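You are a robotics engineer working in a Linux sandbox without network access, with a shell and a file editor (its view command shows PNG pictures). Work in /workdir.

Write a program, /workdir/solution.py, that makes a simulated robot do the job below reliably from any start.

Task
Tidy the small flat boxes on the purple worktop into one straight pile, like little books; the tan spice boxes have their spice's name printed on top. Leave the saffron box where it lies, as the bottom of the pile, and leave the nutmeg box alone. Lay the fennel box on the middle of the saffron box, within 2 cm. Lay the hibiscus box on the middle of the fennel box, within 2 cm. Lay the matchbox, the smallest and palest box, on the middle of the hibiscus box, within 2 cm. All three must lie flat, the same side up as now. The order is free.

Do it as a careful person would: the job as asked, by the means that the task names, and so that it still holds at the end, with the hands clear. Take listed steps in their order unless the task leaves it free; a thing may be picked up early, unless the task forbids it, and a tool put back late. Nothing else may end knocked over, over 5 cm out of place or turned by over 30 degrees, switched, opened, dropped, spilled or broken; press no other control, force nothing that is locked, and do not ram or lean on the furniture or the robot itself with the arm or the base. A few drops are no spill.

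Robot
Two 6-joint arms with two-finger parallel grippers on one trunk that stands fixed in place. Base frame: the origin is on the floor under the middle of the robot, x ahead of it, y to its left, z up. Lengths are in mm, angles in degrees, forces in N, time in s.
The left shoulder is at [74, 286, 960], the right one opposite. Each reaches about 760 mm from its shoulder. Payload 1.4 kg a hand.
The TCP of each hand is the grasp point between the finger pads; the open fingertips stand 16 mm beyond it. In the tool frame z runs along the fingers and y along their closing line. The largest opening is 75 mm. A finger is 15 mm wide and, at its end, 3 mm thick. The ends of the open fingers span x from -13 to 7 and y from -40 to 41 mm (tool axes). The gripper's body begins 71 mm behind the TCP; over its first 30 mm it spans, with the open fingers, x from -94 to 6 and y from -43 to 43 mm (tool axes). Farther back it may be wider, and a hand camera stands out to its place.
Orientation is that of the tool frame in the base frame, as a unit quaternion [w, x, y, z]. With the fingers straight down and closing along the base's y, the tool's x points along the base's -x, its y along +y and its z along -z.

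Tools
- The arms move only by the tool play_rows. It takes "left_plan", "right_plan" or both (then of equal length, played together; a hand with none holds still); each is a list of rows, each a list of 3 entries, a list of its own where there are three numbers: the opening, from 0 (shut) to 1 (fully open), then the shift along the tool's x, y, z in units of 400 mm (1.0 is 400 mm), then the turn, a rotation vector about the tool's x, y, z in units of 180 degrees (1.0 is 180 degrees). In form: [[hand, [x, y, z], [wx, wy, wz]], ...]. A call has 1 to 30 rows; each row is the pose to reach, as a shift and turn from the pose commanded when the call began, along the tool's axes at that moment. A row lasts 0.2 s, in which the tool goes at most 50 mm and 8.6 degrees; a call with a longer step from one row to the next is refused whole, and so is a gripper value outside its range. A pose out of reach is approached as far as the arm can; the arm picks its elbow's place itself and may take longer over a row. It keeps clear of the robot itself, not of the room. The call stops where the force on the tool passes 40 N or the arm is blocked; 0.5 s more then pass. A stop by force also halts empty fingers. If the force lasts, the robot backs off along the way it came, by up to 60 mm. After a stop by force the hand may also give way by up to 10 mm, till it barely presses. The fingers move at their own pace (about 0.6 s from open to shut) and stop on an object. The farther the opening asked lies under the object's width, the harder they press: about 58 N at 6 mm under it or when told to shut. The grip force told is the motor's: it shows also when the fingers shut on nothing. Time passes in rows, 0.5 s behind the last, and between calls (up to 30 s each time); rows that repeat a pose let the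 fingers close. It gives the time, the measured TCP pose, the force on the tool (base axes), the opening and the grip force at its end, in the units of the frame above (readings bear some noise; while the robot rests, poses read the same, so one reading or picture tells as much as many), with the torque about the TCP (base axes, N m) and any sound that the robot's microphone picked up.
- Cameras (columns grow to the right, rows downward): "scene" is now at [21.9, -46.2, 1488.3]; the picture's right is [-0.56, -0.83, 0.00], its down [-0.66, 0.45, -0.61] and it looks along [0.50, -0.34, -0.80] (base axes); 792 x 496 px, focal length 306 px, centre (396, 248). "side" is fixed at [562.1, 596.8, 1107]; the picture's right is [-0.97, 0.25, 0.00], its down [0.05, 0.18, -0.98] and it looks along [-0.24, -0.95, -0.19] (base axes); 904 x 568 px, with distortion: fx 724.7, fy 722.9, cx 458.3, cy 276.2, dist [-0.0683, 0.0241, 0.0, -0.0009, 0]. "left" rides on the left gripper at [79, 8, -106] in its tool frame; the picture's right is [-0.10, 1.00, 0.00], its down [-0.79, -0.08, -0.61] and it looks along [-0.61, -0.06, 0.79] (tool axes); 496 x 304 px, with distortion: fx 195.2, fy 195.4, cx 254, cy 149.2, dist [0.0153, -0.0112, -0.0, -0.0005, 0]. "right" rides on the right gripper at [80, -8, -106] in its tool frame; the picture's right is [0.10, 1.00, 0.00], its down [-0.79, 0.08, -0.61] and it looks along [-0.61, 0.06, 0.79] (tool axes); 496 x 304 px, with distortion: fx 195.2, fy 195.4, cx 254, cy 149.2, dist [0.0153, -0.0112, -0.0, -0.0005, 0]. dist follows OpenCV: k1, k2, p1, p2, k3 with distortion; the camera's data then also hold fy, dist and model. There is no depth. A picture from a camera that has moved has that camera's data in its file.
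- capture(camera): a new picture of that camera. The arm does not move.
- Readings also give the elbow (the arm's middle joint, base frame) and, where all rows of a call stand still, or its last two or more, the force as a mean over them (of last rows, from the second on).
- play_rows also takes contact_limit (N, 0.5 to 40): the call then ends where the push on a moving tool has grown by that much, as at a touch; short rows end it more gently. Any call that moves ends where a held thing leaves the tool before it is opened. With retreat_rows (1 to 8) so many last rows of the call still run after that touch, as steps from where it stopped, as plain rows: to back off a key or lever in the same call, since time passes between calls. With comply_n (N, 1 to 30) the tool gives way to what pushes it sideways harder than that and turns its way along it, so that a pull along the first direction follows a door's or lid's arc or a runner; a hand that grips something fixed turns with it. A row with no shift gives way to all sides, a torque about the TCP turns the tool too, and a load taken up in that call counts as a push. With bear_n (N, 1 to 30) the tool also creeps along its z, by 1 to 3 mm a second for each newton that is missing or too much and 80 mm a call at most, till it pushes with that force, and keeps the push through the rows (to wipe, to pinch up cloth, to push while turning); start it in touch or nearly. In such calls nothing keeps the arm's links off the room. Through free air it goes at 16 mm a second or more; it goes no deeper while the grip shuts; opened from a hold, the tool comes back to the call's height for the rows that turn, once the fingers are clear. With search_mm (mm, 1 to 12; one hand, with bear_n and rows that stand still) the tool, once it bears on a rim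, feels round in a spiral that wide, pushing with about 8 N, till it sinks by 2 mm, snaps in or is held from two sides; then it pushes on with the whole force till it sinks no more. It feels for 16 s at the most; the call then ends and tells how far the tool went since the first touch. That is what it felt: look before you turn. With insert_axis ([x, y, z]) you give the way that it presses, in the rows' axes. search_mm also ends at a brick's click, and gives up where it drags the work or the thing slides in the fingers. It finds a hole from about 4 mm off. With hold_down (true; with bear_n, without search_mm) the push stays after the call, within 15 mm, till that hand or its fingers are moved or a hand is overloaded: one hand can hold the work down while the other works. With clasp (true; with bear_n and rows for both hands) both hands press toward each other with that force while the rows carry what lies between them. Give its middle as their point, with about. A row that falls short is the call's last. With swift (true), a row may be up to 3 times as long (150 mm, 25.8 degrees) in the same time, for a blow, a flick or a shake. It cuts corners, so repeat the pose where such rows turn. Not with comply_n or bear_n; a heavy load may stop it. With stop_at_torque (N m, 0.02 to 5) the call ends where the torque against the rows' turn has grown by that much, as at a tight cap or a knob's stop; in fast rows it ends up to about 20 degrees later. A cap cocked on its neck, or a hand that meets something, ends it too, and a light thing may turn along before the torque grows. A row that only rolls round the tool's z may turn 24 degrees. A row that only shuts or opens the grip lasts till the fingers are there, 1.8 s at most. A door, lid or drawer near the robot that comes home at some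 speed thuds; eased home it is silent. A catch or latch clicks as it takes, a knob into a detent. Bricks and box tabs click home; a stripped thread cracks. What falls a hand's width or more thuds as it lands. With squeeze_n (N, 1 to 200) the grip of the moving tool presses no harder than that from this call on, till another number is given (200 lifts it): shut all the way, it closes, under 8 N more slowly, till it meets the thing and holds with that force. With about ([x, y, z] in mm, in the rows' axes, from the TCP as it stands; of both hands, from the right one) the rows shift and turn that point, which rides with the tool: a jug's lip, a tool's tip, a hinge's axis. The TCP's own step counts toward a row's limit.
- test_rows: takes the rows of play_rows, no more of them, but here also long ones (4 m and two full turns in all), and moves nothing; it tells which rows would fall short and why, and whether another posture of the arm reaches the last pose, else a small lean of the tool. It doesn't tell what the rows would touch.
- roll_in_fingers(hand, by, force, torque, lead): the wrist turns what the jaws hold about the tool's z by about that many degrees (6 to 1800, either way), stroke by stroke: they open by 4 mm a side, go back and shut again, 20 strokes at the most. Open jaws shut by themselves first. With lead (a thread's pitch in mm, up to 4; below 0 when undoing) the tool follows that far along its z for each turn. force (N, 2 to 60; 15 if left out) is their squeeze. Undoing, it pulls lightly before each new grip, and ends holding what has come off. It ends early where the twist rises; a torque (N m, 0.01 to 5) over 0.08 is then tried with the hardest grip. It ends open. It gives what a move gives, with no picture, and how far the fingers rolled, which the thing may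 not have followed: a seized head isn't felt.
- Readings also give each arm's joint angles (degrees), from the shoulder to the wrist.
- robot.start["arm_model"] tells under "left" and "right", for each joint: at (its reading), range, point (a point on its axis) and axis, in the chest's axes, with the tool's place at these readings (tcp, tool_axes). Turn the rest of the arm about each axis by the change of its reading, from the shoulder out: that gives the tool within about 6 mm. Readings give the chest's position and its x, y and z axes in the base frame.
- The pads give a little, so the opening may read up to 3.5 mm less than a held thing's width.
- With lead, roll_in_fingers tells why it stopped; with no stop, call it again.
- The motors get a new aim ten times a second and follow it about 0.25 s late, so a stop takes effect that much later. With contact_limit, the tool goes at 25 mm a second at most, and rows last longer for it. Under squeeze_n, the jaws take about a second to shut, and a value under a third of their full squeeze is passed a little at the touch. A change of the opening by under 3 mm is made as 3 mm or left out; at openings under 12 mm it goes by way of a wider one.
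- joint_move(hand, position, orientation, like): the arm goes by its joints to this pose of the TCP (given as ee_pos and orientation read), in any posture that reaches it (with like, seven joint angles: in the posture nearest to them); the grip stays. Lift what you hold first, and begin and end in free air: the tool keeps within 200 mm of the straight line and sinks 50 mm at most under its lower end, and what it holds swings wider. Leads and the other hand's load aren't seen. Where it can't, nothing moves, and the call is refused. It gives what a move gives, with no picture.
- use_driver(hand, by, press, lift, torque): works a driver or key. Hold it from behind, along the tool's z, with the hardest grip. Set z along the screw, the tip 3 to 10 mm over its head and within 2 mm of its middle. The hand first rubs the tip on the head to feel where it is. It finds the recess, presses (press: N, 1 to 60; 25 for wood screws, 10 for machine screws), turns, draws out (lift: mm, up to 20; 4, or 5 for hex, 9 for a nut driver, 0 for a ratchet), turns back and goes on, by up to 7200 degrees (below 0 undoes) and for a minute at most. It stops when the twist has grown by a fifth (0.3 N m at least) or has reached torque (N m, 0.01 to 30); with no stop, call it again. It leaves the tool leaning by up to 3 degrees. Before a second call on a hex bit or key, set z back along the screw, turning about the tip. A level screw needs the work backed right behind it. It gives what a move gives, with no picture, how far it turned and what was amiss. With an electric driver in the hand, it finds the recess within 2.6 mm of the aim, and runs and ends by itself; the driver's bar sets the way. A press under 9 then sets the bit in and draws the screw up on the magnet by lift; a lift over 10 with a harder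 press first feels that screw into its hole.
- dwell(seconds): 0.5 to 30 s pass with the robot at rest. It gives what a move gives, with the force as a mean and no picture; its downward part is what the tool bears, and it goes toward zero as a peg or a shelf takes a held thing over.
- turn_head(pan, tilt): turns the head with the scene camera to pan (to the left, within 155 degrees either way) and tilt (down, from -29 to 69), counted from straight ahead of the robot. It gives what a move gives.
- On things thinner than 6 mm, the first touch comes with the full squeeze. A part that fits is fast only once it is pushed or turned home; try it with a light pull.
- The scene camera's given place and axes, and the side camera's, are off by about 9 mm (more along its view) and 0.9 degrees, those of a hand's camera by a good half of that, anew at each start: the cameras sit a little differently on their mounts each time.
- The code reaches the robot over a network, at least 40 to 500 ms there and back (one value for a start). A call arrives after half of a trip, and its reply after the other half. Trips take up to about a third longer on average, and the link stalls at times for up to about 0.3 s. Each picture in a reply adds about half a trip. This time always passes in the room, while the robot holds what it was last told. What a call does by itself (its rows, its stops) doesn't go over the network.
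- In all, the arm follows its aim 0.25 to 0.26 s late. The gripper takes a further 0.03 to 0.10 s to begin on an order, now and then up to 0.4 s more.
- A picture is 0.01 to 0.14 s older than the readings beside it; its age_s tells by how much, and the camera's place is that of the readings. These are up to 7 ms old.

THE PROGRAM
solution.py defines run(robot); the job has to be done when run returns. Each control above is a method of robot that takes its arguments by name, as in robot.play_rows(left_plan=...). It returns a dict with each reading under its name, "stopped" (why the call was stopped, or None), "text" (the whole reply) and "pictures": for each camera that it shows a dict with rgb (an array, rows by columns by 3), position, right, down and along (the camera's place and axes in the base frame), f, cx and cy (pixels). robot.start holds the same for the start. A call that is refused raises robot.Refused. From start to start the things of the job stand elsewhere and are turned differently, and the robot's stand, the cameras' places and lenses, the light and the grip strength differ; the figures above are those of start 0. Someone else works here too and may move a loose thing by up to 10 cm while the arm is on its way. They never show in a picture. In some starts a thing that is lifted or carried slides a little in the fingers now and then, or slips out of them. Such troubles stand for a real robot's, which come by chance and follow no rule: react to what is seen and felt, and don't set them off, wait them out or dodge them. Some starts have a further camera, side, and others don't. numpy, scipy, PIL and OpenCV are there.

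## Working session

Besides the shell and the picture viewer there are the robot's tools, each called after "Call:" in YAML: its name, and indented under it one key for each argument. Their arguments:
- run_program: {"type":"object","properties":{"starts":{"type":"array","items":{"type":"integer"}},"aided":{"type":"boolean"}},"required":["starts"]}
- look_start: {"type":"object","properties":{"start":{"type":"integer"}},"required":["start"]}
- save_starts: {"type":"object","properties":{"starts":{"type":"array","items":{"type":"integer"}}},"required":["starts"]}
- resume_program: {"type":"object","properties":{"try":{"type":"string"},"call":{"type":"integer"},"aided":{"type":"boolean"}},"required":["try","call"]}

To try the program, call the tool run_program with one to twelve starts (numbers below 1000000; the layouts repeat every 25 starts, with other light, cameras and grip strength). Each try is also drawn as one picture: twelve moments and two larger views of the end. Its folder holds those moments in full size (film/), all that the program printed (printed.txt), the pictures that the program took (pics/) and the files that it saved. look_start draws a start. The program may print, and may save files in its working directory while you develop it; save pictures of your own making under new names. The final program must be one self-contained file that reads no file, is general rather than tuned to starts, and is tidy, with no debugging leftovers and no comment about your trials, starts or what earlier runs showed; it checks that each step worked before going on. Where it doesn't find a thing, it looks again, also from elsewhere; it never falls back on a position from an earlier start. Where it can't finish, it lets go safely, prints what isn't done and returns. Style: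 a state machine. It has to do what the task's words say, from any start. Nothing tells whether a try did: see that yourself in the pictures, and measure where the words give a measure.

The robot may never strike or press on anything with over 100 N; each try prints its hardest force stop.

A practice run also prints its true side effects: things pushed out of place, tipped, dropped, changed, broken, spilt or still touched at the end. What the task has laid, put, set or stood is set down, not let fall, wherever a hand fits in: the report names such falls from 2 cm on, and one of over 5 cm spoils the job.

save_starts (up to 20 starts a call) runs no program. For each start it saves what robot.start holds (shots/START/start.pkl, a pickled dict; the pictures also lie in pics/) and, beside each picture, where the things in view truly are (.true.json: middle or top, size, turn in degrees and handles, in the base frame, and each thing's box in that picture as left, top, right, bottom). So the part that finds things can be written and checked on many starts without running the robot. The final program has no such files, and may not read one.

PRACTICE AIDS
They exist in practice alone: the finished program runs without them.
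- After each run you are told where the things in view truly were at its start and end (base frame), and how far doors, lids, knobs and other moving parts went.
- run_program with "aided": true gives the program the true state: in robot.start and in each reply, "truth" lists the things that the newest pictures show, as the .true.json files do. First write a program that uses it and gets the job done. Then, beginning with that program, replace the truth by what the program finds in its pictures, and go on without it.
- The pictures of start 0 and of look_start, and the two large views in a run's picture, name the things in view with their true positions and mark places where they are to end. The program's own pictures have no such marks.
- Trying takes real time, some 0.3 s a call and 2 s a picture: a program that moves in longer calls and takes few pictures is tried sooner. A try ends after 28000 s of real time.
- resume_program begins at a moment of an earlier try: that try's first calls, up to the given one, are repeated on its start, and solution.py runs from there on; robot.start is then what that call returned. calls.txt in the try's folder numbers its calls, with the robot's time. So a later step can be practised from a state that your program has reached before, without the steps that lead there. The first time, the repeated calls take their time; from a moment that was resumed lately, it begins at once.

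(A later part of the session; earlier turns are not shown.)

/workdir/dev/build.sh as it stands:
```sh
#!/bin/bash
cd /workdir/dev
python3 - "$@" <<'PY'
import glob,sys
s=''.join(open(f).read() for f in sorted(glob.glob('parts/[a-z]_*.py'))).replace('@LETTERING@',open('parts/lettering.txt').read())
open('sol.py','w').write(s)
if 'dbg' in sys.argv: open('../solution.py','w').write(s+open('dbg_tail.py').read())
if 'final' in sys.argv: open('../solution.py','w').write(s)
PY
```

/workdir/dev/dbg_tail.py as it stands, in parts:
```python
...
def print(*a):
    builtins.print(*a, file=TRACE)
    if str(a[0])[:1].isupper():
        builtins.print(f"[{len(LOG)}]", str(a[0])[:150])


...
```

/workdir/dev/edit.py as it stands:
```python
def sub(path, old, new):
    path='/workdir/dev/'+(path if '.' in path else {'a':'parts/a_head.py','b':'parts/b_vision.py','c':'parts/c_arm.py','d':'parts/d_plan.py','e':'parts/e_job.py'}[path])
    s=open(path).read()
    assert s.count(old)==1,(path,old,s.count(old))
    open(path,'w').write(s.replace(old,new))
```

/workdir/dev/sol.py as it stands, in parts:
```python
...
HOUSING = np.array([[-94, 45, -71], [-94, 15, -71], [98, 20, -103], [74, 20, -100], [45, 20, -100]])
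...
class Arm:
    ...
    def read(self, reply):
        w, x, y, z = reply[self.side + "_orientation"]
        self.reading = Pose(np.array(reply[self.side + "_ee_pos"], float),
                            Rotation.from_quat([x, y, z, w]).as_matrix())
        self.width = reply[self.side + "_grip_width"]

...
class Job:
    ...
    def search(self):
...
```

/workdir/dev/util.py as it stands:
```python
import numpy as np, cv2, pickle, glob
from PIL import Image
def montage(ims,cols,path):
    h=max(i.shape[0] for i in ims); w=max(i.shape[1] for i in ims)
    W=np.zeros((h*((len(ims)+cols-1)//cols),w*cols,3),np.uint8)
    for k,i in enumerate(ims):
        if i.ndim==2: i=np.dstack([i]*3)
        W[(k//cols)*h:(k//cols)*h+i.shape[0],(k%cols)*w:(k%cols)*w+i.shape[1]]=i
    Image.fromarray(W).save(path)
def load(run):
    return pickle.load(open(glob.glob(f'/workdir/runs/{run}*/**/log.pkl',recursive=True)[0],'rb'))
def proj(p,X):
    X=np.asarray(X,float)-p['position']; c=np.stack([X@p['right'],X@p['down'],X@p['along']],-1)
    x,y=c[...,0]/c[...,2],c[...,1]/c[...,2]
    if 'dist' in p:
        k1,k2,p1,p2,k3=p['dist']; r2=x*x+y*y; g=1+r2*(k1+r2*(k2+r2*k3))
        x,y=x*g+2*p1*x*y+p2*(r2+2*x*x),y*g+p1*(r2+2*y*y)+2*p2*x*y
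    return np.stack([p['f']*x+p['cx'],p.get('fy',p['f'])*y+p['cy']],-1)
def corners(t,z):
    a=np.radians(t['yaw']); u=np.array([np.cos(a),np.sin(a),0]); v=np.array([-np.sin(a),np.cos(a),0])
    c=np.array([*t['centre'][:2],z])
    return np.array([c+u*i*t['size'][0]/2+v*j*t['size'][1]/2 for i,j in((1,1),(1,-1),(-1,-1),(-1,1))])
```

View /tmp/a.png

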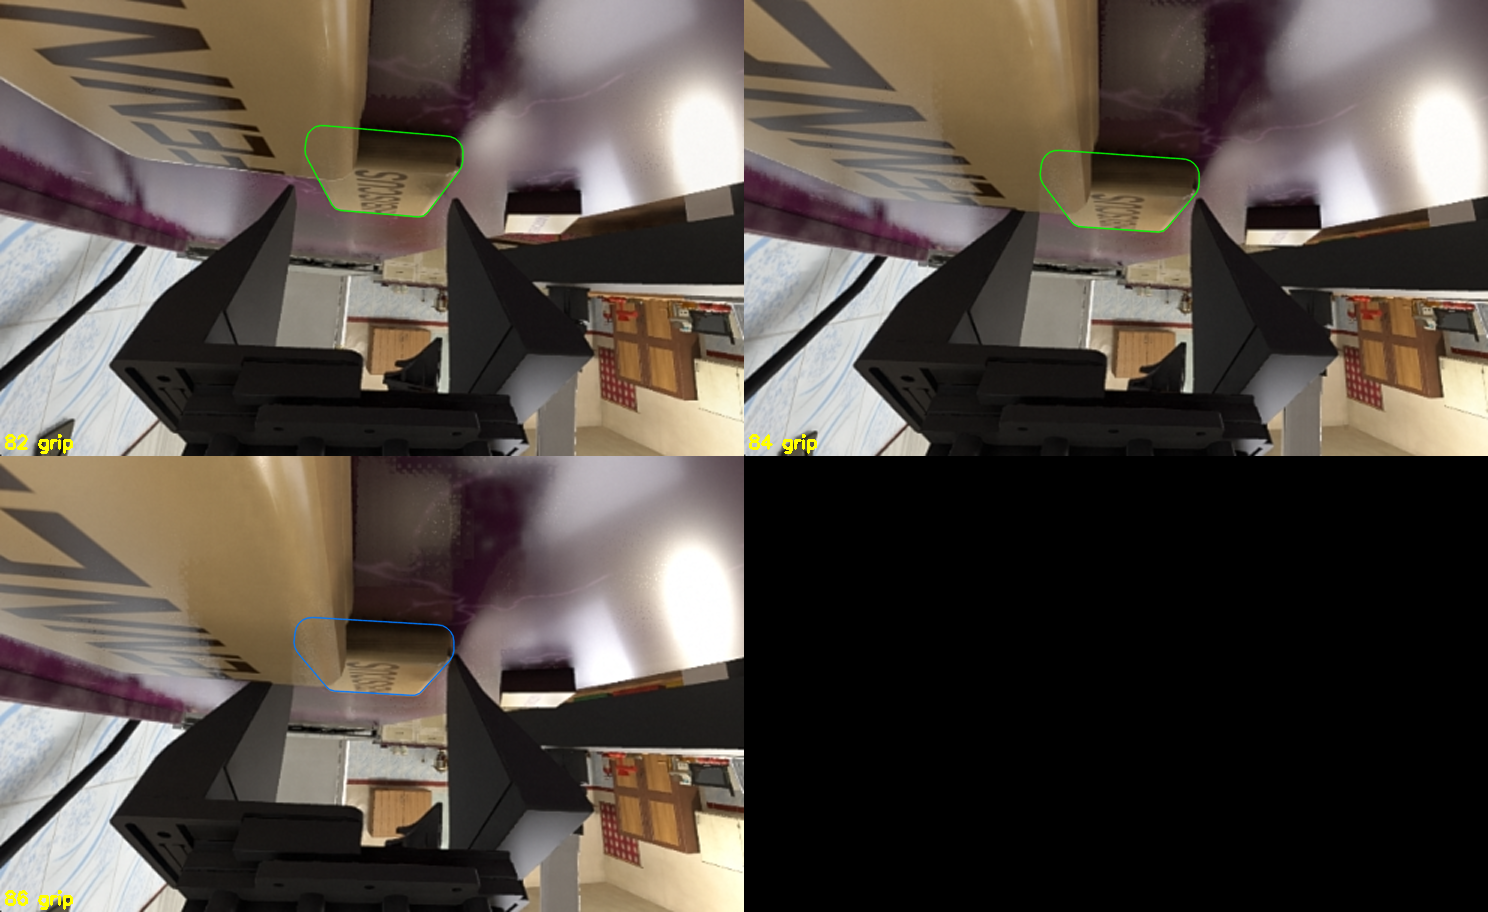

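```bash
cd /workdir/dev; cat plan_bench.py | head -50; cat edit.py
```

```text
import sys,glob,importlib,os
from util import *
def bench(m):
    out={}
    for lay in range(25):
        f=[g for g in sorted(glob.glob('/workdir/runs/0[123]*_start*')) if int(g.split('start')[1])%25==lay and int(g.split('/')[-1][:3]) not in(20,21,23,25,26,27,28)][-1]
        out[lay]=f
    return out
import sol_v2 as base
import json
LAY=json.load(open('layouts.json'))
def run(m):
    res={}
    for lay,T in LAY.items():
        arms=[]
        for side in m.SIDES:
            a=m.Arm.__new__(m.Arm); a.side=side; a.base=m.ARM_BASE*[1,m.SIDES[side],1]
            a.reading=a.aim=m.Pose(np.array([250.,440*m.SIDES[side],1000]),m.turn('z',30*m.SIDES[side])@m.FINGERS_DOWN)
            a.correction=m.Pose(np.zeros(3),np.eye(3)); a.shunned=[]; arms.append(a)
        B={n:m.flat_box(n,np.array([x,y,0.]),0,yaw) for n,(x,y,yaw) in T.items()}
        xs=min(b.position[0] for b in B.values())
        top=np.array([[305,-650,825],[760,-650,825],[760,650,825],[305,650,825.]])
        s=''
        for n,sup in zip(m.PILE[1:],m.PILE):
            for d in range(3):
                p=m.plan_move(arms,B[n],B[sup],B.values(),top,4*(1+d)**2)
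                g=p.box.inverse@p.pick; lean=-Rotation.from_matrix(g.axes@m.FINGERS_DOWN).as_euler('ZXY',degrees=True)[2]
                s+=f"{p.arm.side[0]}{lean:+.0f}{'' if p.support else '>'}({p.cost:.0f}) "
                B[n]=p.goal
                if p.support: break
            s+='| '
        res[lay]=s
    return res
from scipy.spatial.transform import Rotation
import sol
A,Bq=run(base),run(sol)
for k in A: print(f'{k:>2} {A[k]:58} {Bq[k] if A[k]!=Bq[k] else "="}')
def sub(path, old, new):
    path='/workdir/dev/'+(path if '.' in path else {'a':'parts/a_head.py','b':'parts/b_vision.py','c':'parts/c_arm.py','d':'parts/d_plan.py','e':'parts/e_job.py'}[path])
    s=open(path).read()
    assert s.count(old)==1,(path,old,s.count(old))
    open(path,'w').write(s.replace(old,new))
```

```bash
cd /workdir/dev; python3 - <<'E'
from edit import sub
sub('a','''FINGERTIP = np.array''','''LINE_OF_SIGHT = np.array([[60, 12, -78], [45, 16, -58], [30, 20, -38]])      # from the camera to the pads
FINGERTIP = np.array''')
sub('c','''    """The points of the hand that could touch something, in tool axes."""''','''    """The points of the hand, and before its camera, that have to stay clear of things, in tool axes."""''')
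sub('c','''np.vstack([finger, HOUSING])''','''np.vstack([finger, HOUSING, LINE_OF_SIGHT])''')
E
./build.sh dbg; time python3 plan_bench.py
```

```text
 0 r+40(18) | r+30(5) | r+35(4) |                             =
 1 l+20(4) | l+20(3) | l+25(3) |                              =
 2 l+15(4) | l+20(2) | l+20(3) |                              =
 3 r+10(3) | r+25(5) | r+15(3) |                              =
 4 r-0(2) | r+25(6) | r+5(3) |                                =
 5 r-10(3) | r-5(4) | r-15(4) |                               =
 6 r+40(15) | l+35(6) | l+40(7) |                             =
 7 r+35(7) | l+30(5) | l+35(5) |                              =
 8 r-30>(13) l+25(4) | l+25(4) | l+25(4) |                    =
 9 r+35(6) | l+30(4) | l+35(6) |                              =
10 r-30(11) | r-30(14) | r+30(6) |                            =
11 r+35(7) | l+30(6) | l+20(3) |                              =
12 r-25(5) | r-30(8) | r+30(6) |                              =
13 l+15(4) | l+20(3) | l+20(3) |                              =
14 r-0>(8) l+20(3) | l+20(4) | r+15>(8) l+20(3) |             =
15 r-30(6) | l+40(8) | r+35(7) |                              =
16 r-0(2) | r+35(7) | r+5(2) |                                =
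17 l+35(7) | l+35(5) | l+35(5) |                              =
18 l+15(4) | l+15(5) | l+20(3) |                              l+15(4) | l+20(5) | l+20(3) | 
19 r-25(9) | r-25(16) | r+25(6) |                             r-25(9) | r+35(16) | r+25(6) | 
20 r-0(1) | l+20(4) | r+5(2) |                                =
21 r-30>(27) l+40(9) | l+40(16) | l+40(11) |                  =
22 r-0(2) | r-0(3) | r+5(2) |                                 =
23 r-15(4) | l+25(5) | r-20(4) |                              =
24 r-0>(8) l+25(5) | l+25(4) | l+25(4) |                      =
real	4m6.814s
user	3m43.059s
sys	0m22.135s
```

Call:
run_program:
  starts: [19,44,69,94,18,46]
  aided: true

```text
start 19: the program ran to its end; ended at 175 s after 111 calls; force stops 0; side effects: none; picture: runs/033_start19/film.png
truly, at the start (base frame, mm): fennel box middle [422.0, -359.0, 833.0], turned -90.0 degrees; saffron box middle [561.0, -108.0, 833.0], turned 100.0 degrees; hibiscus box middle [500.0, 38.0, 833.0], turned -90.0 degrees; matchbox middle [400.0, -3.0, 832.0], turned 125.0 degrees; nutmeg box middle [640.0, -102.0, 833.0], turned -90.0 degrees
truly, at the end (base frame, mm): fennel box middle [567.0, -108.0, 849.0], turned -82.0 degrees; saffron box middle [562.0, -108.0, 833.0], turned 100.0 degrees; hibiscus box middle [571.0, -112.0, 865.0], turned -87.0 degrees; matchbox middle [573.0, -114.0, 880.0], turned 92.0 degrees
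truly, parts that move: oven knob turns from 0 (shut) to 210 (open) degrees: 0 at the start, 0 to 0 on the way, 0 at the end; right corner cupboard door turns from 0 (shut) to 100 (open) degrees: 0 at the start, 0 to 0 on the way, 0 at the end; cooker gas valve turns from 0 (shut) to 90 (open) degrees: 0 at the start, 0 to 0 on the way, 0 at the end; middle corner cupboard door turns from 0 (shut) to 100 (open) degrees: 0 at the start, 0 to 0 on the way, 0 at the end
[37] The fennel box lies 0 mm from the middle of the saffron box.
[71] The hibiscus box lies 6 mm from the middle of the fennel box.
[111] The matchbox lies 4 mm from the middle of the hibiscus box.
[111] The pile is done.
calls 111 clock 175.0 setbacks 0 detours 0

start 44: the program ran to its end; ended at 263 s after 144 calls; force stops 0; side effects: none; picture: runs/033_start44/film.png
truly, at the start (base frame, mm): fennel box middle [422.0, -359.0, 833.0], turned -90.0 degrees; saffron box middle [561.0, -108.0, 833.0], turned 100.0 degrees; hibiscus box middle [500.0, 38.0, 833.0], turned -90.0 degrees; matchbox middle [400.0, -3.0, 832.0], turned 125.0 degrees; nutmeg box middle [640.0, -102.0, 833.0], turned -90.0 degrees
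truly, at the end (base frame, mm): fennel box middle [564.0, -110.0, 849.0], turned 99.0 degrees; saffron box middle [562.0, -107.0, 833.0], turned 100.0 degrees; hibiscus box middle [565.0, -112.0, 865.0], turned -83.0 degrees; matchbox middle [567.0, -114.0, 880.0], turned 95.0 degrees; oven knob middle [322.0, 718.0, 734.0], turned to 0.0 degrees (shut 0.0, open 210.0)
truly, parts that move: oven knob turns from 0 (shut) to 210 (open) degrees: 0 at the start, 0 to 0 on the way, 0 at the end; right corner cupboard door turns from 0 (shut) to 100 (open) degrees: 0 at the start, 0 to 0 on the way, 0 at the end; cooker gas valve turns from 0 (shut) to 90 (open) degrees: 0 at the start, 0 to 0 on the way, 0 at the end; middle corner cupboard door turns from 0 (shut) to 100 (open) degrees: 0 at the start, 0 to 0 on the way, 0 at the end
[24] CARRY: the right arm was stopped: stopped in row 13 (right hand): the held thing left the tool; the commanded pose is now the measured one
[61] The fennel box lies 4 mm from the middle of the saffron box.
[74] LIFT: the right arm was stopped: stopped in row 3 (right hand): the held thing left the tool; the commanded pose is now the measured one
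[113] The hibiscus box lies 0 mm from the middle of the fennel box.
[144] The matchbox lies 4 mm from the middle of the hibiscus box.
[144] The pile is done.
calls 144 clock 262.5 setbacks 2 detours 0

start 69: the program ran to its end; ended at 167 s after 99 calls; force stops 0; side effects: none; picture: runs/033_start69/film.png
truly, at the start (base frame, mm): fennel box middle [422.0, -359.0, 833.0], turned -90.0 degrees; saffron box middle [561.0, -108.0, 833.0], turned 100.0 degrees; hibiscus box middle [500.0, 38.0, 833.0], turned -90.0 degrees; matchbox middle [400.0, -3.0, 832.0], turned 125.0 degrees; nutmeg box middle [640.0, -102.0, 833.0], turned -90.0 degrees
truly, at the end (base frame, mm): fennel box middle [562.0, -105.0, 849.0], turned -83.0 degrees; saffron box middle [562.0, -107.0, 833.0], turned 100.0 degrees; hibiscus box middle [564.0, -106.0, 865.0], turned -85.0 degrees; matchbox middle [564.0, -109.0, 880.0], turned 93.0 degrees; oven knob middle [322.0, 718.0, 734.0], turned to 0.0 degrees (shut 0.0, open 210.0)
truly, parts that move: oven knob turns from 0 (shut) to 210 (open) degrees: 0 at the start, 0 to 0 on the way, 0 at the end; right corner cupboard door turns from 0 (shut) to 100 (open) degrees: 0 at the start, 0 to 0 on the way, 0 at the end; cooker gas valve turns from 0 (shut) to 90 (open) degrees: 0 at the start, 0 to 0 on the way, 0 at the end; middle corner cupboard door turns from 0 (shut) to 100 (open) degrees: 0 at the start, 0 to 0 on the way, 0 at the end
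[36] The fennel box lies 5 mm from the middle of the saffron box.
[70] The hibiscus box lies 3 mm from the middle of the fennel box.
[99] The matchbox lies 3 mm from the middle of the hibiscus box.
[99] The pile is done.
calls 99 clock 166.5 setbacks 0 detours 0

start 94: the program ran to its end; ended at 255 s after 165 calls; force stops 0; side effects: none; picture: runs/033_start94/film.png
truly, at the start (base frame, mm): fennel box middle [422.0, -359.0, 833.0], turned -90.0 degrees; saffron box middle [561.0, -108.0, 833.0], turned 100.0 degrees; hibiscus box middle [500.0, 38.0, 833.0], turned -90.0 degrees; matchbox middle [400.0, -3.0, 832.0], turned 125.0 degrees; nutmeg box middle [640.0, -102.0, 833.0], turned -90.0 degrees
truly, at the end (base frame, mm): fennel box middle [563.0, -105.0, 849.0], turned -82.0 degrees; saffron box middle [561.0, -107.0, 833.0], turned 100.0 degrees; hibiscus box middle [566.0, -104.0, 865.0], turned -84.0 degrees; matchbox middle [568.0, -105.0, 880.0], turned 95.0 degrees
truly, parts that move: oven knob turns from 0 (shut) to 210 (open) degrees: 0 at the start, 0 to 0 on the way, 0 at the end; right corner cupboard door turns from 0 (shut) to 100 (open) degrees: 0 at the start, 0 to 0 on the way, 0 at the end; cooker gas valve turns from 0 (shut) to 90 (open) degrees: 0 at the start, 0 to 0 on the way, 0 at the end; middle corner cupboard door turns from 0 (shut) to 100 (open) degrees: 0 at the start, 0 to 0 on the way, 0 at the end
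[34] The fennel box lies 2 mm from the middle of the saffron box.
[54] CARRY: the right arm was stopped: stopped in row 8 (right hand): the held thing left the tool; the commanded pose is now the measured one
[126] The hibiscus box lies 6 mm from the middle of the fennel box.
[165] The matchbox lies 0 mm from the middle of the hibiscus box.
[165] The pile is done.
calls 165 clock 254.7 setbacks 1 detours 1

start 18: the program ran to its end; ended at 159 s after 108 calls; force stops 0; side effects: none; picture: runs/033_start18/film.png
truly, at the start (base frame, mm): fennel box middle [469.0, 14.0, 833.0], turned -90.0 degrees; saffron box middle [534.0, 175.0, 833.0], turned 106.0 degrees; hibiscus box middle [533.0, 316.0, 833.0], turned -90.0 degrees; matchbox middle [458.0, 302.0, 832.0], turned 38.0 degrees; nutmeg box middle [640.0, 182.0, 833.0], turned -90.0 degrees
truly, at the end (base frame, mm): fennel box middle [535.0, 176.0, 849.0], turned -73.0 degrees; saffron box middle [534.0, 174.0, 833.0], turned 107.0 degrees; hibiscus box middle [533.0, 177.0, 865.0], turned -74.0 degrees; matchbox middle [533.0, 177.0, 880.0], turned -74.0 degrees; oven knob middle [322.0, 718.0, 734.0], turned to 0.0 degrees (shut 0.0, open 210.0); front right burner knob middle [322.0, 805.0, 734.0], turned to 0.0 degrees (shut 0.0, open 160.0)
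truly, parts that move: oven knob turns from 0 (shut) to 210 (open) degrees: 0 at the start, 0 to 0 on the way, 0 at the end; cooker gas valve turns from 0 (shut) to 90 (open) degrees: 0 at the start, 0 to 0 on the way, 0 at the end; front right burner knob turns from 0 (shut) to 160 (open) degrees: 0 at the start, 0 to 0 on the way, 0 at the end; left corner cupboard door turns from 0 (shut) to 100 (open) degrees: 0 at the start, 0 to 0 on the way, 0 at the end
[43] The fennel box lies 0 mm from the middle of the saffron box.
[77] The hibiscus box lies 4 mm from the middle of the fennel box.
[108] The matchbox lies 0 mm from the middle of the hibiscus box.
[108] The pile is done.
calls 108 clock 159.1 setbacks 0 detours 0

start 46: the program ran to its end; ended at 223 s after 148 calls; force stops 0; side effects: none; picture: runs/033_start46/film.png
truly, at the start (base frame, mm): fennel box middle [618.0, -253.0, 833.0], turned -90.0 degrees; saffron box middle [609.0, -15.0, 833.0], turned -37.0 degrees; hibiscus box middle [599.0, 105.0, 833.0], turned -90.0 degrees; matchbox middle [478.0, 28.0, 832.0], turned -90.0 degrees
truly, at the end (base frame, mm): fennel box middle [610.0, -17.0, 849.0], turned 142.0 degrees; saffron box middle [610.0, -16.0, 833.0], turned -38.0 degrees; hibiscus box middle [611.0, -23.0, 865.0], turned -37.0 degrees; matchbox middle [607.0, -28.0, 880.0], turned -37.0 degrees; oven knob middle [372.0, 668.0, 734.0], turned to 0.0 degrees (shut 0.0, open 210.0)
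truly, parts that move: oven knob turns from 0 (shut) to 210 (open) degrees: 0 at the start, 0 to 0 on the way, 0 at the end; front right burner knob turns from 0 (shut) to 160 (open) degrees: 0 at the start, 0 to 0 on the way, 0 at the end; middle corner cupboard door turns from 0 (shut) to 100 (open) degrees: 0 at the start, 0 to 0 on the way, 0 at the end; cooker gas valve turns from 0 (shut) to 90 (open) degrees: 0 at the start, 0 to 0 on the way, 0 at the end
[80] The fennel box lies 4 mm from the middle of the saffron box.
[115] The hibiscus box lies 5 mm from the middle of the fennel box.
[148] The matchbox lies 6 mm from the middle of the hibiscus box.
[148] The pile is done.
calls 148 clock 223.1 setbacks 0 detours 1
```

```bash
cd /workdir/dev; for r in 033_start44 033_start94; do echo "#### $r"; grep -n -B22 -A3 "held thing left the tool; the commanded pose is now the measured one$" /workdir/runs/$r/trace.txt | cut -c1-200 | awk '!seen[$0]++' | head -90; done; grep PLAN /workdir/runs/033_start{19,44,69,94}/trace.txt | cut -c15-200
```

```text
#### 033_start44
17-      9 t20 r n 1 hand [ 395.2 -346.7  907.5] [-91.3 -20.4   2.8] lag [ 0.6 -2.3  4.9] [-0.8 -0.7  0.2] m [ 44.4 104. ] w 75.0 F [-0.5, -0.4, 1.8] 
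18-     10 t21 r n 4 hand [ 408.1 -351.5  877.4] [-90.7 -25.3  -0.6] lag [-0.4  1.1  1.7] [-0.5 -0.2  0. ] m [ 39.3 104.7] w 75.0 F [-4.2, 2.5, -0.4] 
19-     11 t23 r n 3 hand [ 411.1 -355.   867.7] [-90.8 -25.1   0.2] lag [1.7 1.  3.8] [-0.4 -0.3 -0.2] m [ 40.5 109.3] w 75.0 F [-3.6, 2.7, 1.9] 
20-      find fenn pic 11 score 0.99 rim 1.00 in tool [-9.  -2.7 33.1] vs expected [ 2.6 -1.2  0.7] yaw -0.1 tilt 0.2
21-      corr [-11.7   9.6   0.6] [ 1.2 -1.9 -0.6] hand [ 411.8 -354.   866.8] [-90.7 -25.1  -0.2] mount [-0.3  3.   2.9]
22-     13 t25 r n 1 hand [ 409.3 -353.7  865. ] [-90.1 -25.3   0.1] lag [1.4 0.7 2.8] [-0.2 -0.2  0.2] m [ 45.4 111. ] w 75.0 F [0.9, 0.4, 1.1] 
23-      find fenn pic 13 score 0.99 rim 1.00 in tool [-6.9  0.4 31.4] vs expected [0.1 0.2 0.3] yaw 0.0 tilt 0.1
24-      corr [-12.    9.7   0.3] [ 1.2 -2.  -0.7] hand [ 408.6 -355.2  864.4] [-90.3 -25.2  -0. ] mount [-0.3  3.   2.9]
25-     15 t27 r n 4 hand [ 409.1 -353.5  847.8] [-90.6 -25.1   0.5] lag [1.1 0.4 4.6] [-0.2 -0.5  0.1] m [ 46.5 110.2] w 75.0 F [-0.7, 0.1, 1.0] 
26-      find fenn pic 15 score 0.99 rim 1.00 in tool [-0.1  0.1 16.4] vs expected [ 0.1  0.  -0.6] yaw -0.0 tilt 0.3
27-      corr [-12.1   9.8   0.9] [ 1.1 -2.2 -0.6] hand [ 408.8 -355.   848. ] [-90.6 -24.9   0.6] mount [-0.3  3.   2.9]
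28-     17 t29 r n 1 hand [ 407.3 -352.8  843.8] [-90.6 -25.4  -0.2] lag [-0.8  1.   2.3] [ 0.  -0.2  0. ] m [ 51.9 110. ] w 75.0 F [-1.7, 1.7, 0.2] 
29-      find fenn pic 17 score 0.99 rim 1.00 in tool [ 1.   2.1 11.7] vs expected [ 0.4 -0.1  0.4] yaw 0.0 tilt 0.4
30-      corr [-11.9  10.2   0.6] [ 1.  -1.9 -0.6] hand [ 407.1 -354.   843.2] [-90.6 -25.2  -0.7] mount [-0.3  3.   2.9]
31-     19 t31 r n 1 hand [ 407.2 -352.6  843.7] [-90.6 -25.3  -0.6] lag [ 0.1  1.5 -0.5] [ 0.1 -0.1 -0. ] m [ 51.2 110.4] w 75.0 F [0.1, 1.0, -0.7] 
32-      TRUTH fennel box [422.0, -359.0, 833.0] -> [420.0, -359.0, 833.0] yaw -90.0 tilt 0
33-     20 t32 r n 1 hand [ 407.3 -352.6  843.7] [-90.6 -25.4  -0.5] lag [ 0.2  1.5 -0.5] [ 0.2 -0.2 -0.1] m [ 51.2 110.4] w 58.5 F [1.0, 0.0, 0.9] 
34-== lift t=32.5
35-     21 t34 r n 3 hand [ 405.7 -351.6  867.2] [-90.5 -25.6  -1.4] lag [-1.4  2.5 -7. ] [0.5 0.7 0. ] m [ 40.2 110.4] w 58.5 F [0.6, 0.5, -2.8] 
36-     22 t35 r n 2 hand [ 407.2 -353.3  873.9] [-90.7 -25.4  -0.7] lag [-1.5  1.8 -6.8] [ 0.5  0.9 -0.1] m [ 39.8 110.4] w 58.5 F [4.1, -1.5, -2.6] 
37-      find fenn pic 22 score 0.98 rim 0.70 in tool [ 1.  -0.1 12.2] vs expected [-1.7 -0.1  0.1] yaw -0.1 tilt 0.5
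38-== carry t=35.2
39:     24 t40 r n13 hand [ 467.7 -186.5  891.1] [-83.  -24.8   4.6] lag [0. 0. 0.] [0. 0. 0.] m [37.1 72.9] w 30.9 F [0.8, 0.1, 0.2] stopped in row 13 (right hand): the held thing left the tool; the 
40:CARRY: the right arm was stopped: stopped in row 13 (right hand): the held thing left the tool; the commanded pose is now the measured one
41-== recover t=40.1
42-     25 t41 r n 1 hand [ 467.8 -186.7  891. ] [-83.  -24.8   4.6] lag [ 0.1 -0.2 -0.1] [0. 0. 0.] m [54.1 74.2] w 3.6 F [-0.9, 0.3, 1.5] 
43-     26 t43 r n 5 hand [ 465.7 -186.5  926.8] [-83.  -24.9   3.8] lag [-2.  -0.  -8.3] [-0.   0.8 -0.1] m [36.4 74.2] w 0.0 F [-0.6, -0.4, -2.3] 
--
106-The fennel box lies 4 mm from the middle of the saffron box.
107-  PLAN hibiscus box right cost 16.7 w 60.0 pick [488.6  20.4 845.2] [85.3 35.   0. ] in box [ 9.2 -0.5 12.2] [177.  35.   0.] -> fennel box [ 544.4 -113.7  865. ] 98
108-== approach t=110.0
109-     62 t119 r n26 hand [487.7  18.  904.1] [84.9 34.7  0. ] lag [ 1.5 -1.4  2.6] [-0.1 -0.1 -0.4] m [  8.7 134. ] w 75.0 F [2.8, 1.7, 2.0] 
110-      find hibi pic 62 score 0.97 rim 0.90 in tool [22.1  6.2 68.2] vs expected [-9.2 -7.2  3.1] yaw 0.4 tilt 0.4
111-      corr [-10.6  -8.   -0.2] [-0.2 -1.4 -1.9] hand [493.5   8.7 901.8] [84.4 34.5 -0.1] mount [-0.3  3.   2.9]
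112-  PLAN hibiscus box right cost 12.3 w 60.0 pick [488.6  20.4 845.2] [85.3 35.   0. ] in box [ 9.2 -0.5 12.2] [177.  35.   0.] -> fennel box [ 544.4 -113.7  865. ] 98
113-== grip t=119.4
114-     64 t122 r n 1 hand [494.3   9.  900.9] [84.4 34.4 -0.2] lag [ 1.4 -1.4  2.3] [-0.  -0.1 -0.6] m [ 16.4 134. ] w 75.0 F [1.5, -0.1, 0.6] 
115-     65 t124 r n 3 hand [490.4  19.9 884.5] [85.6 35.2 -0.5] lag [ 3.1 -1.9  6.6] [ 0.1 -0.6 -0.3] m [ 18.  134.3] w 75.0 F [0.3, -0.4, 2.2] 
116-     66 t125 r n 4 hand [488.1  19.8 864. ] [85.4 35.   0.1] lag [ 2.5 -2.5  5.4] [ 0.1 -0.5 -0.3] m [ 23.3 135.3] w 75.0 F [-4.0, -2.0, -1.0] 
117-      find hibi pic 66 score 0.96 rim 0.70 in tool [ 9.7 -1.1 31.6] vs expected [-0.6 -0.6 -0.2] yaw 0.1 tilt 0.3
118-      corr [-10.   -8.7  -0. ] [ 0.2 -1.4 -2. ] hand [487.6  19.3 864.4] [85.3 35.4  0.3] mount [-0.3  3.   2.9]
119-     68 t128 r n 4 hand [489.7  22.5 847.7] [85.5 35.3 -0.2] lag [ 2.5 -0.2  8.1] [ 0.5 -0.6 -0.1] m [ 28.3 136.1] w 75.0 F [2.1, 0.8, 2.1] 
120-      find hibi pic 68 score 0.92 rim 0.63 in tool [ 2.7  0.4 16.6] vs expected [-0.1 -0.4  0.1] yaw 0.0 tilt 0.2
121-      corr [-9.6 -8.9 -0.2] [ 0.3 -1.4 -2. ] hand [489.2  22.1 848.1] [85.3 35.7 -0.1] mount [-0.3  3.   2.9]
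122-     70 t130 r n 1 hand [489.7  21.3 844.7] [85.3 35.1 -0.3] lag [2.6 0.4 8.2] [ 0.8 -0.8 -0.3] m [ 31.  135.8] w 75.0 F [1.8, 0.3, 1.1] 
123-      find hibi pic 70 score 0.93 rim 0.63 in tool [ 0.1 -0.1 15. ] vs expected [-0.2 -0.1 -0.3] yaw 0.1 tilt 0.1
124-      corr [-9.5 -9.   0.1] [ 0.2 -1.3 -2.1] hand [488.6  21.1 845.3] [85.2 35.2 -0. ] mount [-0.3  3.   2.9]
125-     72 t133 r n 2 hand [489.5  20.  845.1] [85.2 35.1  0. ] lag [ 0.9 -1.1 -1.2] [-0.1  0.1 -0. ] m [ 31.6 136.1] w 75.0 F [3.3, 0.7, -0.1] 
126-     73 t135 r n 1 hand [488.9  21.  845.2] [85.2 35.1  0. ] lag [ 0.3 -0.1 -1.1] [-0.1  0.1 -0. ] m [ 32.1 136.3] w 58.8 F [6.7, 3.5, 0.4] 
127-== lift t=134.7
128:     74 t136 r n 3 hand [487.9  19.5 866.2] [85.1 34.5  0.8] lag [0. 0. 0.] [0. 0. 0.] m [ 24.  136.3] w 45.9 F [1.3, 0.4, -0.8] stopped in row 3 (right hand): the held thing left the tool; the co
129:LIFT: the right arm was stopped: stopped in row 3 (right hand): the held thing left the tool; the commanded pose is now the measured one
130-== recover t=136.4
131-     75 t138 r n 1 hand [487.9  19.2 865.9] [85.2 34.4  0.9] lag [ 0.  -0.3 -0.3] [-0.1  0.1  0.1] m [ 24.  136.3] w 15.9 F [-0.2, -0.7, -0.2] 
132-     76 t139 r n 1 hand [488.1  19.2 865.9] [85.1 34.5  0.8] lag [ 0.2 -0.3 -0.3] [0. 0. 0.] m [ 24.  136.3] w 27.9 F [0.0, -0.5, -0.2] 
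#### 033_start94
71-      find hibi pic 39 score 0.97 rim 0.69 in tool [ 8.  -2.2 28.5] vs expected [1.9 1.8 0.2] yaw -0.3 tilt 0.1
72-      corr [5.9 4.1 0.5] [ 0.2 -0.9  0.3] hand [506.   29.9 861. ] [87.5 34.6  0.4] mount [-2.4  0.9  2.9]
73-     41 t68 r n 1 hand [506.3  30.6 862.6] [87.2 35.2  0.2] lag [ -2.9  -0.5 -10.3] [-0.9  1.   0.2] m [ 28.8 136.5] w 75.0 F [-1.7, -0.7, -1.8] 
74-      find hibi pic 41 score 0.97 rim 0.71 in tool [ 8.6 -0.9 29.4] vs expected [-0.5  0.3 -0.4] yaw 0.0 tilt 0.1
75-      corr [5.5 3.6 0.9] [ 0.3 -0.9  0.3] hand [507.2  29.6 862. ] [87.1 35.2  0.1] mount [-2.4  0.9  2.9]
76-     43 t70 r n 4 hand [507.7  31.7 854.6] [87.1 35.8 -0.4] lag [-1.9  0.4 -1.9] [-0.2  0.4  0.3] m [ 29.4 136.6] w 75.0 F [6.6, 4.1, 0.8] 
77-      find hibi pic 43 score 0.96 rim 0.68 in tool [ 5.   1.2 21.8] vs expected [ 0.  -0.3 -0.2] yaw -0.0 tilt 0.2
78-      corr [5.8 3.6 1.1] [ 0.4 -1.   0.3] hand [509.   30.7 853.6] [86.9 35.8 -0.6] mount [-2.4  0.9  2.9]
79-     45 t72 r n 2 hand [507.4  31.1 852.5] [87.  35.8 -0.4] lag [-1.5  0.2  4.2] [ 0.4 -0.1  0.2] m [ 31.9 136.9] w 75.0 F [-3.8, -0.6, 0.8] 
80-      find hibi pic 45 score 0.95 rim 0.66 in tool [ 3.6  0.7 20.6] vs expected [-0.2 -0.  -0.2] yaw 0.0 tilt 0.1
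81-      corr [5.8 3.4 1.2] [ 0.5 -1.   0.3] hand [508.5  30.3 851.8] [87.  35.7 -0.5] mount [-2.4  0.9  2.9]
82-     47 t74 r n 2 hand [508.   30.9 847.6] [86.9 35.3 -0.3] lag [-0.4  0.3  5.8] [ 0.5 -0.5  0.2] m [ 30.7 136.9] w 75.0 F [-2.1, -0.9, -0.1] 
83-      find hibi pic 47 score 0.94 rim 0.62 in tool [ 0.   2.  17.1] vs expected [-1.  -1.  -0.3] yaw 0.3 tilt 0.0
84-      corr [6.8 2.4 1.6] [ 0.5 -1.   0. ] hand [509.8  29.5 847. ] [86.5 35.2 -0.3] mount [-2.4  0.9  2.9]
85-     49 t76 r n 2 hand [509.6  29.8 848.4] [86.5 35.4 -0.3] lag [-0.2  0.3  0.4] [ 0.2 -0.  -0. ] m [ 31.1 136.8] w 75.0 F [2.0, 1.9, 1.4] 
86-      TRUTH hibiscus box [500.0, 38.0, 833.0] -> [502.0, 38.0, 833.0] yaw -91.0 tilt 0
87-     50 t77 r n 1 hand [509.3  30.2 848.2] [86.5 35.4 -0.3] lag [-0.5  0.7  0.2] [ 0.2 -0.  -0. ] m [ 31.5 136.8] w 58.7 F [0.9, 1.1, 1.0] 
88-== lift t=77.2
89-     51 t78 r n 3 hand [506.3  28.4 866.2] [86.6 34.7  0.9] lag [ -3.5  -1.1 -11.8] [-0.4  1.2  0.1] m [ 23.3 136.8] w 58.7 F [-4.5, -2.0, -3.9] 
90-     52 t80 r n 3 hand [509.9  30.7 880.2] [86.5 35.1 -0.2] lag [-2.9 -0.6 -9.8] [-0.7  1.2  0.1] m [ 22.  136.9] w 58.7 F [-2.2, -1.4, -2.9] 
91-      find hibi pic 52 score 0.94 rim 0.93 in tool [-0.7  0.5 18.2] vs expected [-2.  -0.5  0.7] yaw 2.3 tilt 0.6
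92-== carry t=79.7
93:     54 t83 r n14 hand [494.4 -71.4 905.1] [89.7 35.  -3.7] lag [0. 0. 0.] [0. 0. 0.] m [17.3 76.3] w 24.6 F [-6.4, -1.7, -0.6] stopped in row 8 (right hand): the held thing left the tool; the comm
94:CARRY: the right arm was stopped: stopped in row 8 (right hand): the held thing left the tool; the commanded pose is now the measured one
95-== recover t=83.2
96-     55 t84 r n 1 hand [494.3 -70.1 905.2] [89.8 35.2 -3.9] lag [-0.1  1.3  0.1] [ 0.2 -0.2  0.1] m [ 69.4 108. ] w 0.0 F [7.4, 2.1, 1.2] 
97-     56 t85 r n 3 hand [493.5 -72.4 926.5] [89.7 34.8 -2.9] lag [-0.9 -1.  -8.4] [-0.3  0.8 -0. ] m [ 56.8 108. ] w 0.0 F [-2.5, 0.4, -2.7] 
033_start19/trace.txt:  PLAN fennel box right cost 8.5 w 60.0 pick [ 421.  -341.9  845.7] [-90.2 -25.    0. ] in box [ 6.8  0.  12.7] [ -0. -25.   0.] -> saffron box [560.3 -94.6 849. ] 
033_start19/trace.txt:  PLAN fennel box right cost 10.1 w 60.0 pick [ 421.  -343.1  845.5] [-90.2 -30.    0. ] in box [ 8.   0.  12.5] [ -0. -30.   0.] -> saffron box [560.3 -94.6 849. ]
033_start19/trace.txt:  PLAN hibiscus box right cost 20.8 w 60.0 pick [502.1  37.4 844.8] [86.7 40.   0. ] in box [10.3 -0.5 11.8] [177.  40.   0.] -> fennel box [563.8 -95.2 865. ] -83
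033_start19/trace.txt:  PLAN hibiscus box right cost 11.2 w 60.0 pick [502.6  32.5 845.2] [89.7 35.   0. ] in box [15.2 -0.  12.2] [180.  35.   0.] -> fennel box [563.8 -95.2 865. ] -83
033_start19/trace.txt:  PLAN matchbox right cost 6.4 w 53.0 pick [398.2   3.3 845.5] [34.7 30.   0. ] in box [-0.   8.  13.5] [-90.  30.   0.] -> hibiscus box [567.1 -99.4 880. ] -88
033_start19/trace.txt:  PLAN matchbox right cost 4.1 w 53.0 pick [398.2   3.3 845.5] [34.7 30.   0. ] in box [-0.   8.  13.5] [-90.  30.   0.] -> hibiscus box [567.1 -99.4 880. ] -88
033_start44/trace.txt:  PLAN fennel box right cost 4.2 w 60.0 pick [ 409.  -353.6  845.7] [-90.6 -20.    0. ] in box [ 5.5  0.  12.7] [ -0. -20.   0.] -> saffron box [ 545.  -110.5  849.
033_start44/trace.txt:  PLAN fennel box right cost 8.8 w 60.0 pick [ 409.  -354.9  845.7] [-90.6 -25.    0. ] in box [ 6.8  0.  12.7] [ -0. -25.   0.] -> saffron box [ 545.  -110.5  849.
033_start44/trace.txt:  PLAN fennel box right cost 7.5 w 60.0 pick [ 464.4 -205.3  845.7] [ 96. -20.   0.] in box [-5.5 -0.  12.7] [180. -20.   0.] -> saffron box [ 545.  -110.6  849. ] 
033_start44/trace.txt:  PLAN fennel box right cost 11.1 w 60.0 pick [ 464.4 -205.3  845.7] [ 96. -20.   0.] in box [-5.5 -0.  12.7] [180. -20.   0.] -> saffron box [ 545.  -110.6  849. ]
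033_start44/trace.txt:  PLAN hibiscus box right cost 16.7 w 60.0 pick [488.6  20.4 845.2] [85.3 35.   0. ] in box [ 9.2 -0.5 12.2] [177.  35.   0.] -> fennel box [ 544.4 -113.7  865. ] 9
033_start44/trace.txt:  PLAN hibiscus box right cost 12.3 w 60.0 pick [488.6  20.4 845.2] [85.3 35.   0. ] in box [ 9.2 -0.5 12.2] [177.  35.   0.] -> fennel box [ 544.4 -113.7  865. ] 9
033_start44/trace.txt:  PLAN hibiscus box right cost 13.5 w 60.0 pick [485.7  21.5 845.6] [-82.8 -15.    0. ] in box [ 4.1  0.9 12.6] [ 12. -15.   0.] -> fennel box [ 544.4 -113.7  865. 
033_start44/trace.txt:  PLAN hibiscus box right cost 15.3 w 60.0 pick [485.7  21.5 845.6] [-82.8 -15.    0. ] in box [ 4.1  0.9 12.6] [ 12. -15.   0.] -> fennel box [ 544.4 -113.7  865. 
033_start44/trace.txt:  PLAN matchbox right cost 6.1 w 53.0 pick [387.6 -12.7 845.7] [34.1 25.   0. ] in box [-0.   6.8 13.7] [-90.  25.   0.] -> hibiscus box [ 545.7 -113.8  880. ] -85
033_start44/trace.txt:  PLAN matchbox right cost 3.5 w 53.0 pick [387.6 -12.7 845.7] [34.1 25.   0. ] in box [-0.   6.8 13.7] [-90.  25.   0.] -> hibiscus box [ 545.7 -113.8  880. ] -85
033_start69/trace.txt:  PLAN fennel box right cost 12.8 w 60.0 pick [ 432.2 -382.4  845.6] [-89.3 -15.    0. ] in box [ 4.1 -0.  12.6] [ -0. -15.   0.] -> saffron box [ 570.3 -124.1  849
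033_start69/trace.txt:  PLAN fennel box right cost 10.0 w 60.0 pick [ 432.3 -386.2  845.5] [-89.3 -30.    0. ] in box [ 8.   0.  12.5] [ -0. -30.   0.] -> saffron box [ 570.3 -124.1  849
033_start69/trace.txt:  PLAN hibiscus box right cost 14.0 w 60.0 pick [507.    7.7 845.2] [90.5 35.   0. ] in box [15.2 -0.  12.2] [180.  35.   0.] -> fennel box [ 569.5 -121.   865. ] -
033_start69/trace.txt:  PLAN hibiscus box right cost 12.5 w 60.0 pick [506.5  13.7 845.2] [87.5 35.   0. ] in box [ 9.2 -0.5 12.2] [177.  35.   0.] -> fennel box [ 569.5 -121.   865. ] -
033_start69/trace.txt:  PLAN matchbox right cost 6.2 w 53.0 pick [400.6 -22.  845.7] [35.6 25.   0. ] in box [ 0.   6.8 13.7] [-90.  25.   0.] -> hibiscus box [ 571.3 -121.4  880. ] -86
033_start69/trace.txt:  PLAN matchbox right cost 4.1 w 53.0 pick [398.5 -23.6 845.7] [35.6 25.   0. ] in box [ 0.   9.5 13.7] [-90.  25.   0.] -> hibiscus box [ 571.3 -121.4  880. ] -86
033_start94/trace.txt:  PLAN fennel box right cost 12.1 w 60.0 pick [ 427.9 -370.6  845.7] [-89.9 -25.    0. ] in box [ 6.8  0.  12.7] [ -0. -25.   0.] -> saffron box [ 570.4 -109.3  849
033_start94/trace.txt:  PLAN fennel box right cost 12.5 w 60.0 pick [ 427.9 -371.9  845.5] [-89.9 -30.    0. ] in box [ 8.  -0.  12.5] [ -0. -30.   0.] -> saffron box [ 570.4 -109.3  849
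033_start94/trace.txt:  PLAN hibiscus box right cost 17.2 w 60.0 pick [508.   30.3 845.2] [86.9 35.  -0. ] in box [ 9.2 -0.5 12.2] [177.  35.   0.] -> fennel box [ 571.8 -107.1  865. ] -
033_start94/trace.txt:  PLAN hibiscus box right cost 12.9 w 60.0 pick [508.   30.3 845.2] [86.9 35.  -0. ] in box [ 9.2 -0.5 12.2] [177.  35.   0.] -> fennel box [ 571.8 -107.1  865. ] -
033_start94/trace.txt:  PLAN hibiscus box left cost 22.2 w 60.0 pick [504.  -18.9 845.2] [-91.1  35.    0. ] in box [-9.2  0.  12.2] [-0. 35.  0.] -> SPOT [ 430. -120.  833.] 90
033_start94/trace.txt:  PLAN hibiscus box left cost 18.6 w 60.0 pick [504.  -20.1 845.5] [-91.1  30.    0. ] in box [-8.   0.  12.5] [-0. 30.  0.] -> SPOT [ 430. -120.  833.] 90
033_start94/trace.txt:  PLAN hibiscus box right cost 13.8 w 60.0 pick [ 432.3 -129.5  845.5] [-89.9 -30.    0. ] in box [ 8.   0.  12.5] [ -0. -30.   0.] -> fennel box [ 571.8 -107.1  86
033_start94/trace.txt:  PLAN hibiscus box right cost 10.3 w 60.0 pick [ 432.3 -129.5  845.5] [-89.9 -30.    0. ] in box [ 8.   0.  12.5] [ -0. -30.   0.] -> fennel box [ 571.8 -107.1  86
033_start94/trace.txt:  PLAN matchbox right cost 6.4 w 53.0 pick [399.5  -7.4 845.5] [35.2 30.   0. ] in box [ 0.   8.  13.5] [-90.  30.   0.] -> hibiscus box [ 575.  -105.6  880. ] -85
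033_start94/trace.txt:  PLAN matchbox right cost 4.1 w 53.0 pick [399.5  -7.4 845.5] [35.2 30.   0. ] in box [ 0.   8.  13.5] [-90.  30.   0.] -> hibiscus box [ 575.  -105.6  880. ] -85
```

```bash
cd /workdir/dev; cat > slip_stat.py <<'E'
import glob,re,numpy as np
rows=[]
for f in sorted(glob.glob('/workdir/runs/0[123]*_start*/trace.txt')):
    L=open(f).read().split('\n')
    plan=None
    for i,l in enumerate(L):
        if l.startswith('  PLAN'):
            m=re.search(r'PLAN (\S+).* w (\S+) pick \[(.*?)\] \[(.*?)\] in box \[(.*?)\] \[(.*?)\]',l)
            if m: plan=(m[1],float(m[3].split()[2]),float(m[6].split()[1]))
        if l.startswith('== lift') and plan:
            m=re.search(r'hand \[(.*?)\]',L[i-1])
            if not m: continue
            z=float(m[1].split()[2])
            out='ok'
            for k in L[i+1:]:
                if k.startswith('== release'): break
                if k[:1].isupper() and ('left the tool' in k or 'no longer in the grip' in k or 'turned in the grip' in k): out=k[:25]+k[-30:]; break
                if k.startswith('== recover'): out='other'; break
            rows.append((f.split('/')[3],plan[0],plan[2],round(z-plan[1],1),out))
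print(len(rows))
for r in rows:
    if r[4] not in('ok','other'): print(r)
a=np.array([(abs(r[2]),r[3],r[4] not in('ok','other'),r[1]=='matchbox') for r in rows])
for lo,hi in((0,12),(12,27),(27,32),(32,50)):
    m=(a[:,0]>=lo)&(a[:,0]<hi)&(a[:,3]==0); print('lean',lo,hi,m.sum(),a[m,2].sum())
for lo,hi in((-9,0),(0,1),(1,2),(2,3),(3,9)):
    m=(a[:,1]>=lo)&(a[:,1]<hi)&(a[:,3]==0); print('high',lo,hi,m.sum(),a[m,2].sum())
E
python3 slip_stat.py
```

```text
454
('011_start0', 'fennel', 35.0, -0.2, 'LIFT: the right arm was sd pose is now the measured one')
('011_start0', 'fennel', -30.0, -2.9, 'CARRY: the right arm was d pose is now the measured one')
('011_start0', 'matchbox', 30.0, 0.0, 'LIFT: the right arm was sd pose is now the measured one')
('011_start0', 'matchbox', -30.0, 1.2, 'CARRY: the right arm was d pose is now the measured one')
('013_start25', 'fennel', 35.0, -1.3, 'LIFT: the right arm was sd pose is now the measured one')
('013_start37', 'fennel', -30.0, -0.1, 'CARRY: the right arm was d pose is now the measured one')
('013_start37', 'matchbox', 30.0, -2.7, 'CARRY: the right arm was d pose is now the measured one')
('015_start56', 'fennel', 40.0, 1.3, 'LIFT: the right arm was sd pose is now the measured one')
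('015_start56', 'fennel', 40.0, -2.2, 'LIFT: the right arm was sd pose is now the measured one')
('016_start131', 'fennel', 40.0, -0.6, 'AIM: the right arm was std pose is now the measured one')
('018_start82', 'matchbox', 20.0, -3.4, 'LIFT: the right arm was sd pose is now the measured one')
('018_start84', 'fennel', 35.0, 1.4, 'CARRY: the right arm was d pose is now the measured one')
('018_start84', 'fennel', 35.0, 0.4, 'CARRY: the right arm was d pose is now the measured one')
('022_start162', 'hibiscus', 40.0, -5.8, 'LIFT: the right arm was sd pose is now the measured one')
('022_start162', 'matchbox', -10.0, -0.2, 'CARRY: the right arm was d pose is now the measured one')
('032_start44', 'hibiscus', -25.0, 4.3, 'CARRY: the right arm was d pose is now the measured one')
('033_start44', 'fennel', -25.0, -2.0, 'CARRY: the right arm was d pose is now the measured one')
('033_start44', 'hibiscus', 35.0, 0.0, 'LIFT: the right arm was sd pose is now the measured one')
('033_start94', 'hibiscus', 35.0, 3.0, 'CARRY: the right arm was d pose is now the measured one')
lean 0 12 27 0.0
lean 12 27 103 2.0
lean 27 32 81 2.0
lean 32 50 99 10.0
high -9 0 177 8.0
high 0 1 56 2.0
high 1 2 32 2.0
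high 2 3 26 0.0
high 3 9 18 2.0
```

```bash
cd /workdir/dev; ./build.sh final; python3 lint.py; cp sol.py final_v4.py; rm -rf parts_v4; cp -r parts parts_v4; md5sum ../solution.py final_v4.py; wc -l ../solution.py; grep -n -i -E "open\(|pickle|truth|debug|trial|TODO" ../solution.py | cut -c1-120; awk 'length>120' ../solution.py | wc -l; ls /workdir/runs | sed 's/.*start//' | sort -n | uniq | tail -3
```

```text
once __getitem__ 138
once __matmul__ 141
once survey 1163
once choose 1177
once approach 1219
once carry 1270
once set_down 1295
once release 1307
once recover 1322
once put_back 1341
once give_up 1352
attrs never read set()
c764cbf22b999e83d51210b0f42bf152  ../solution.py
c764cbf22b999e83d51210b0f42bf152  final_v4.py
1365 ../solution.py
0
260
262
264
```

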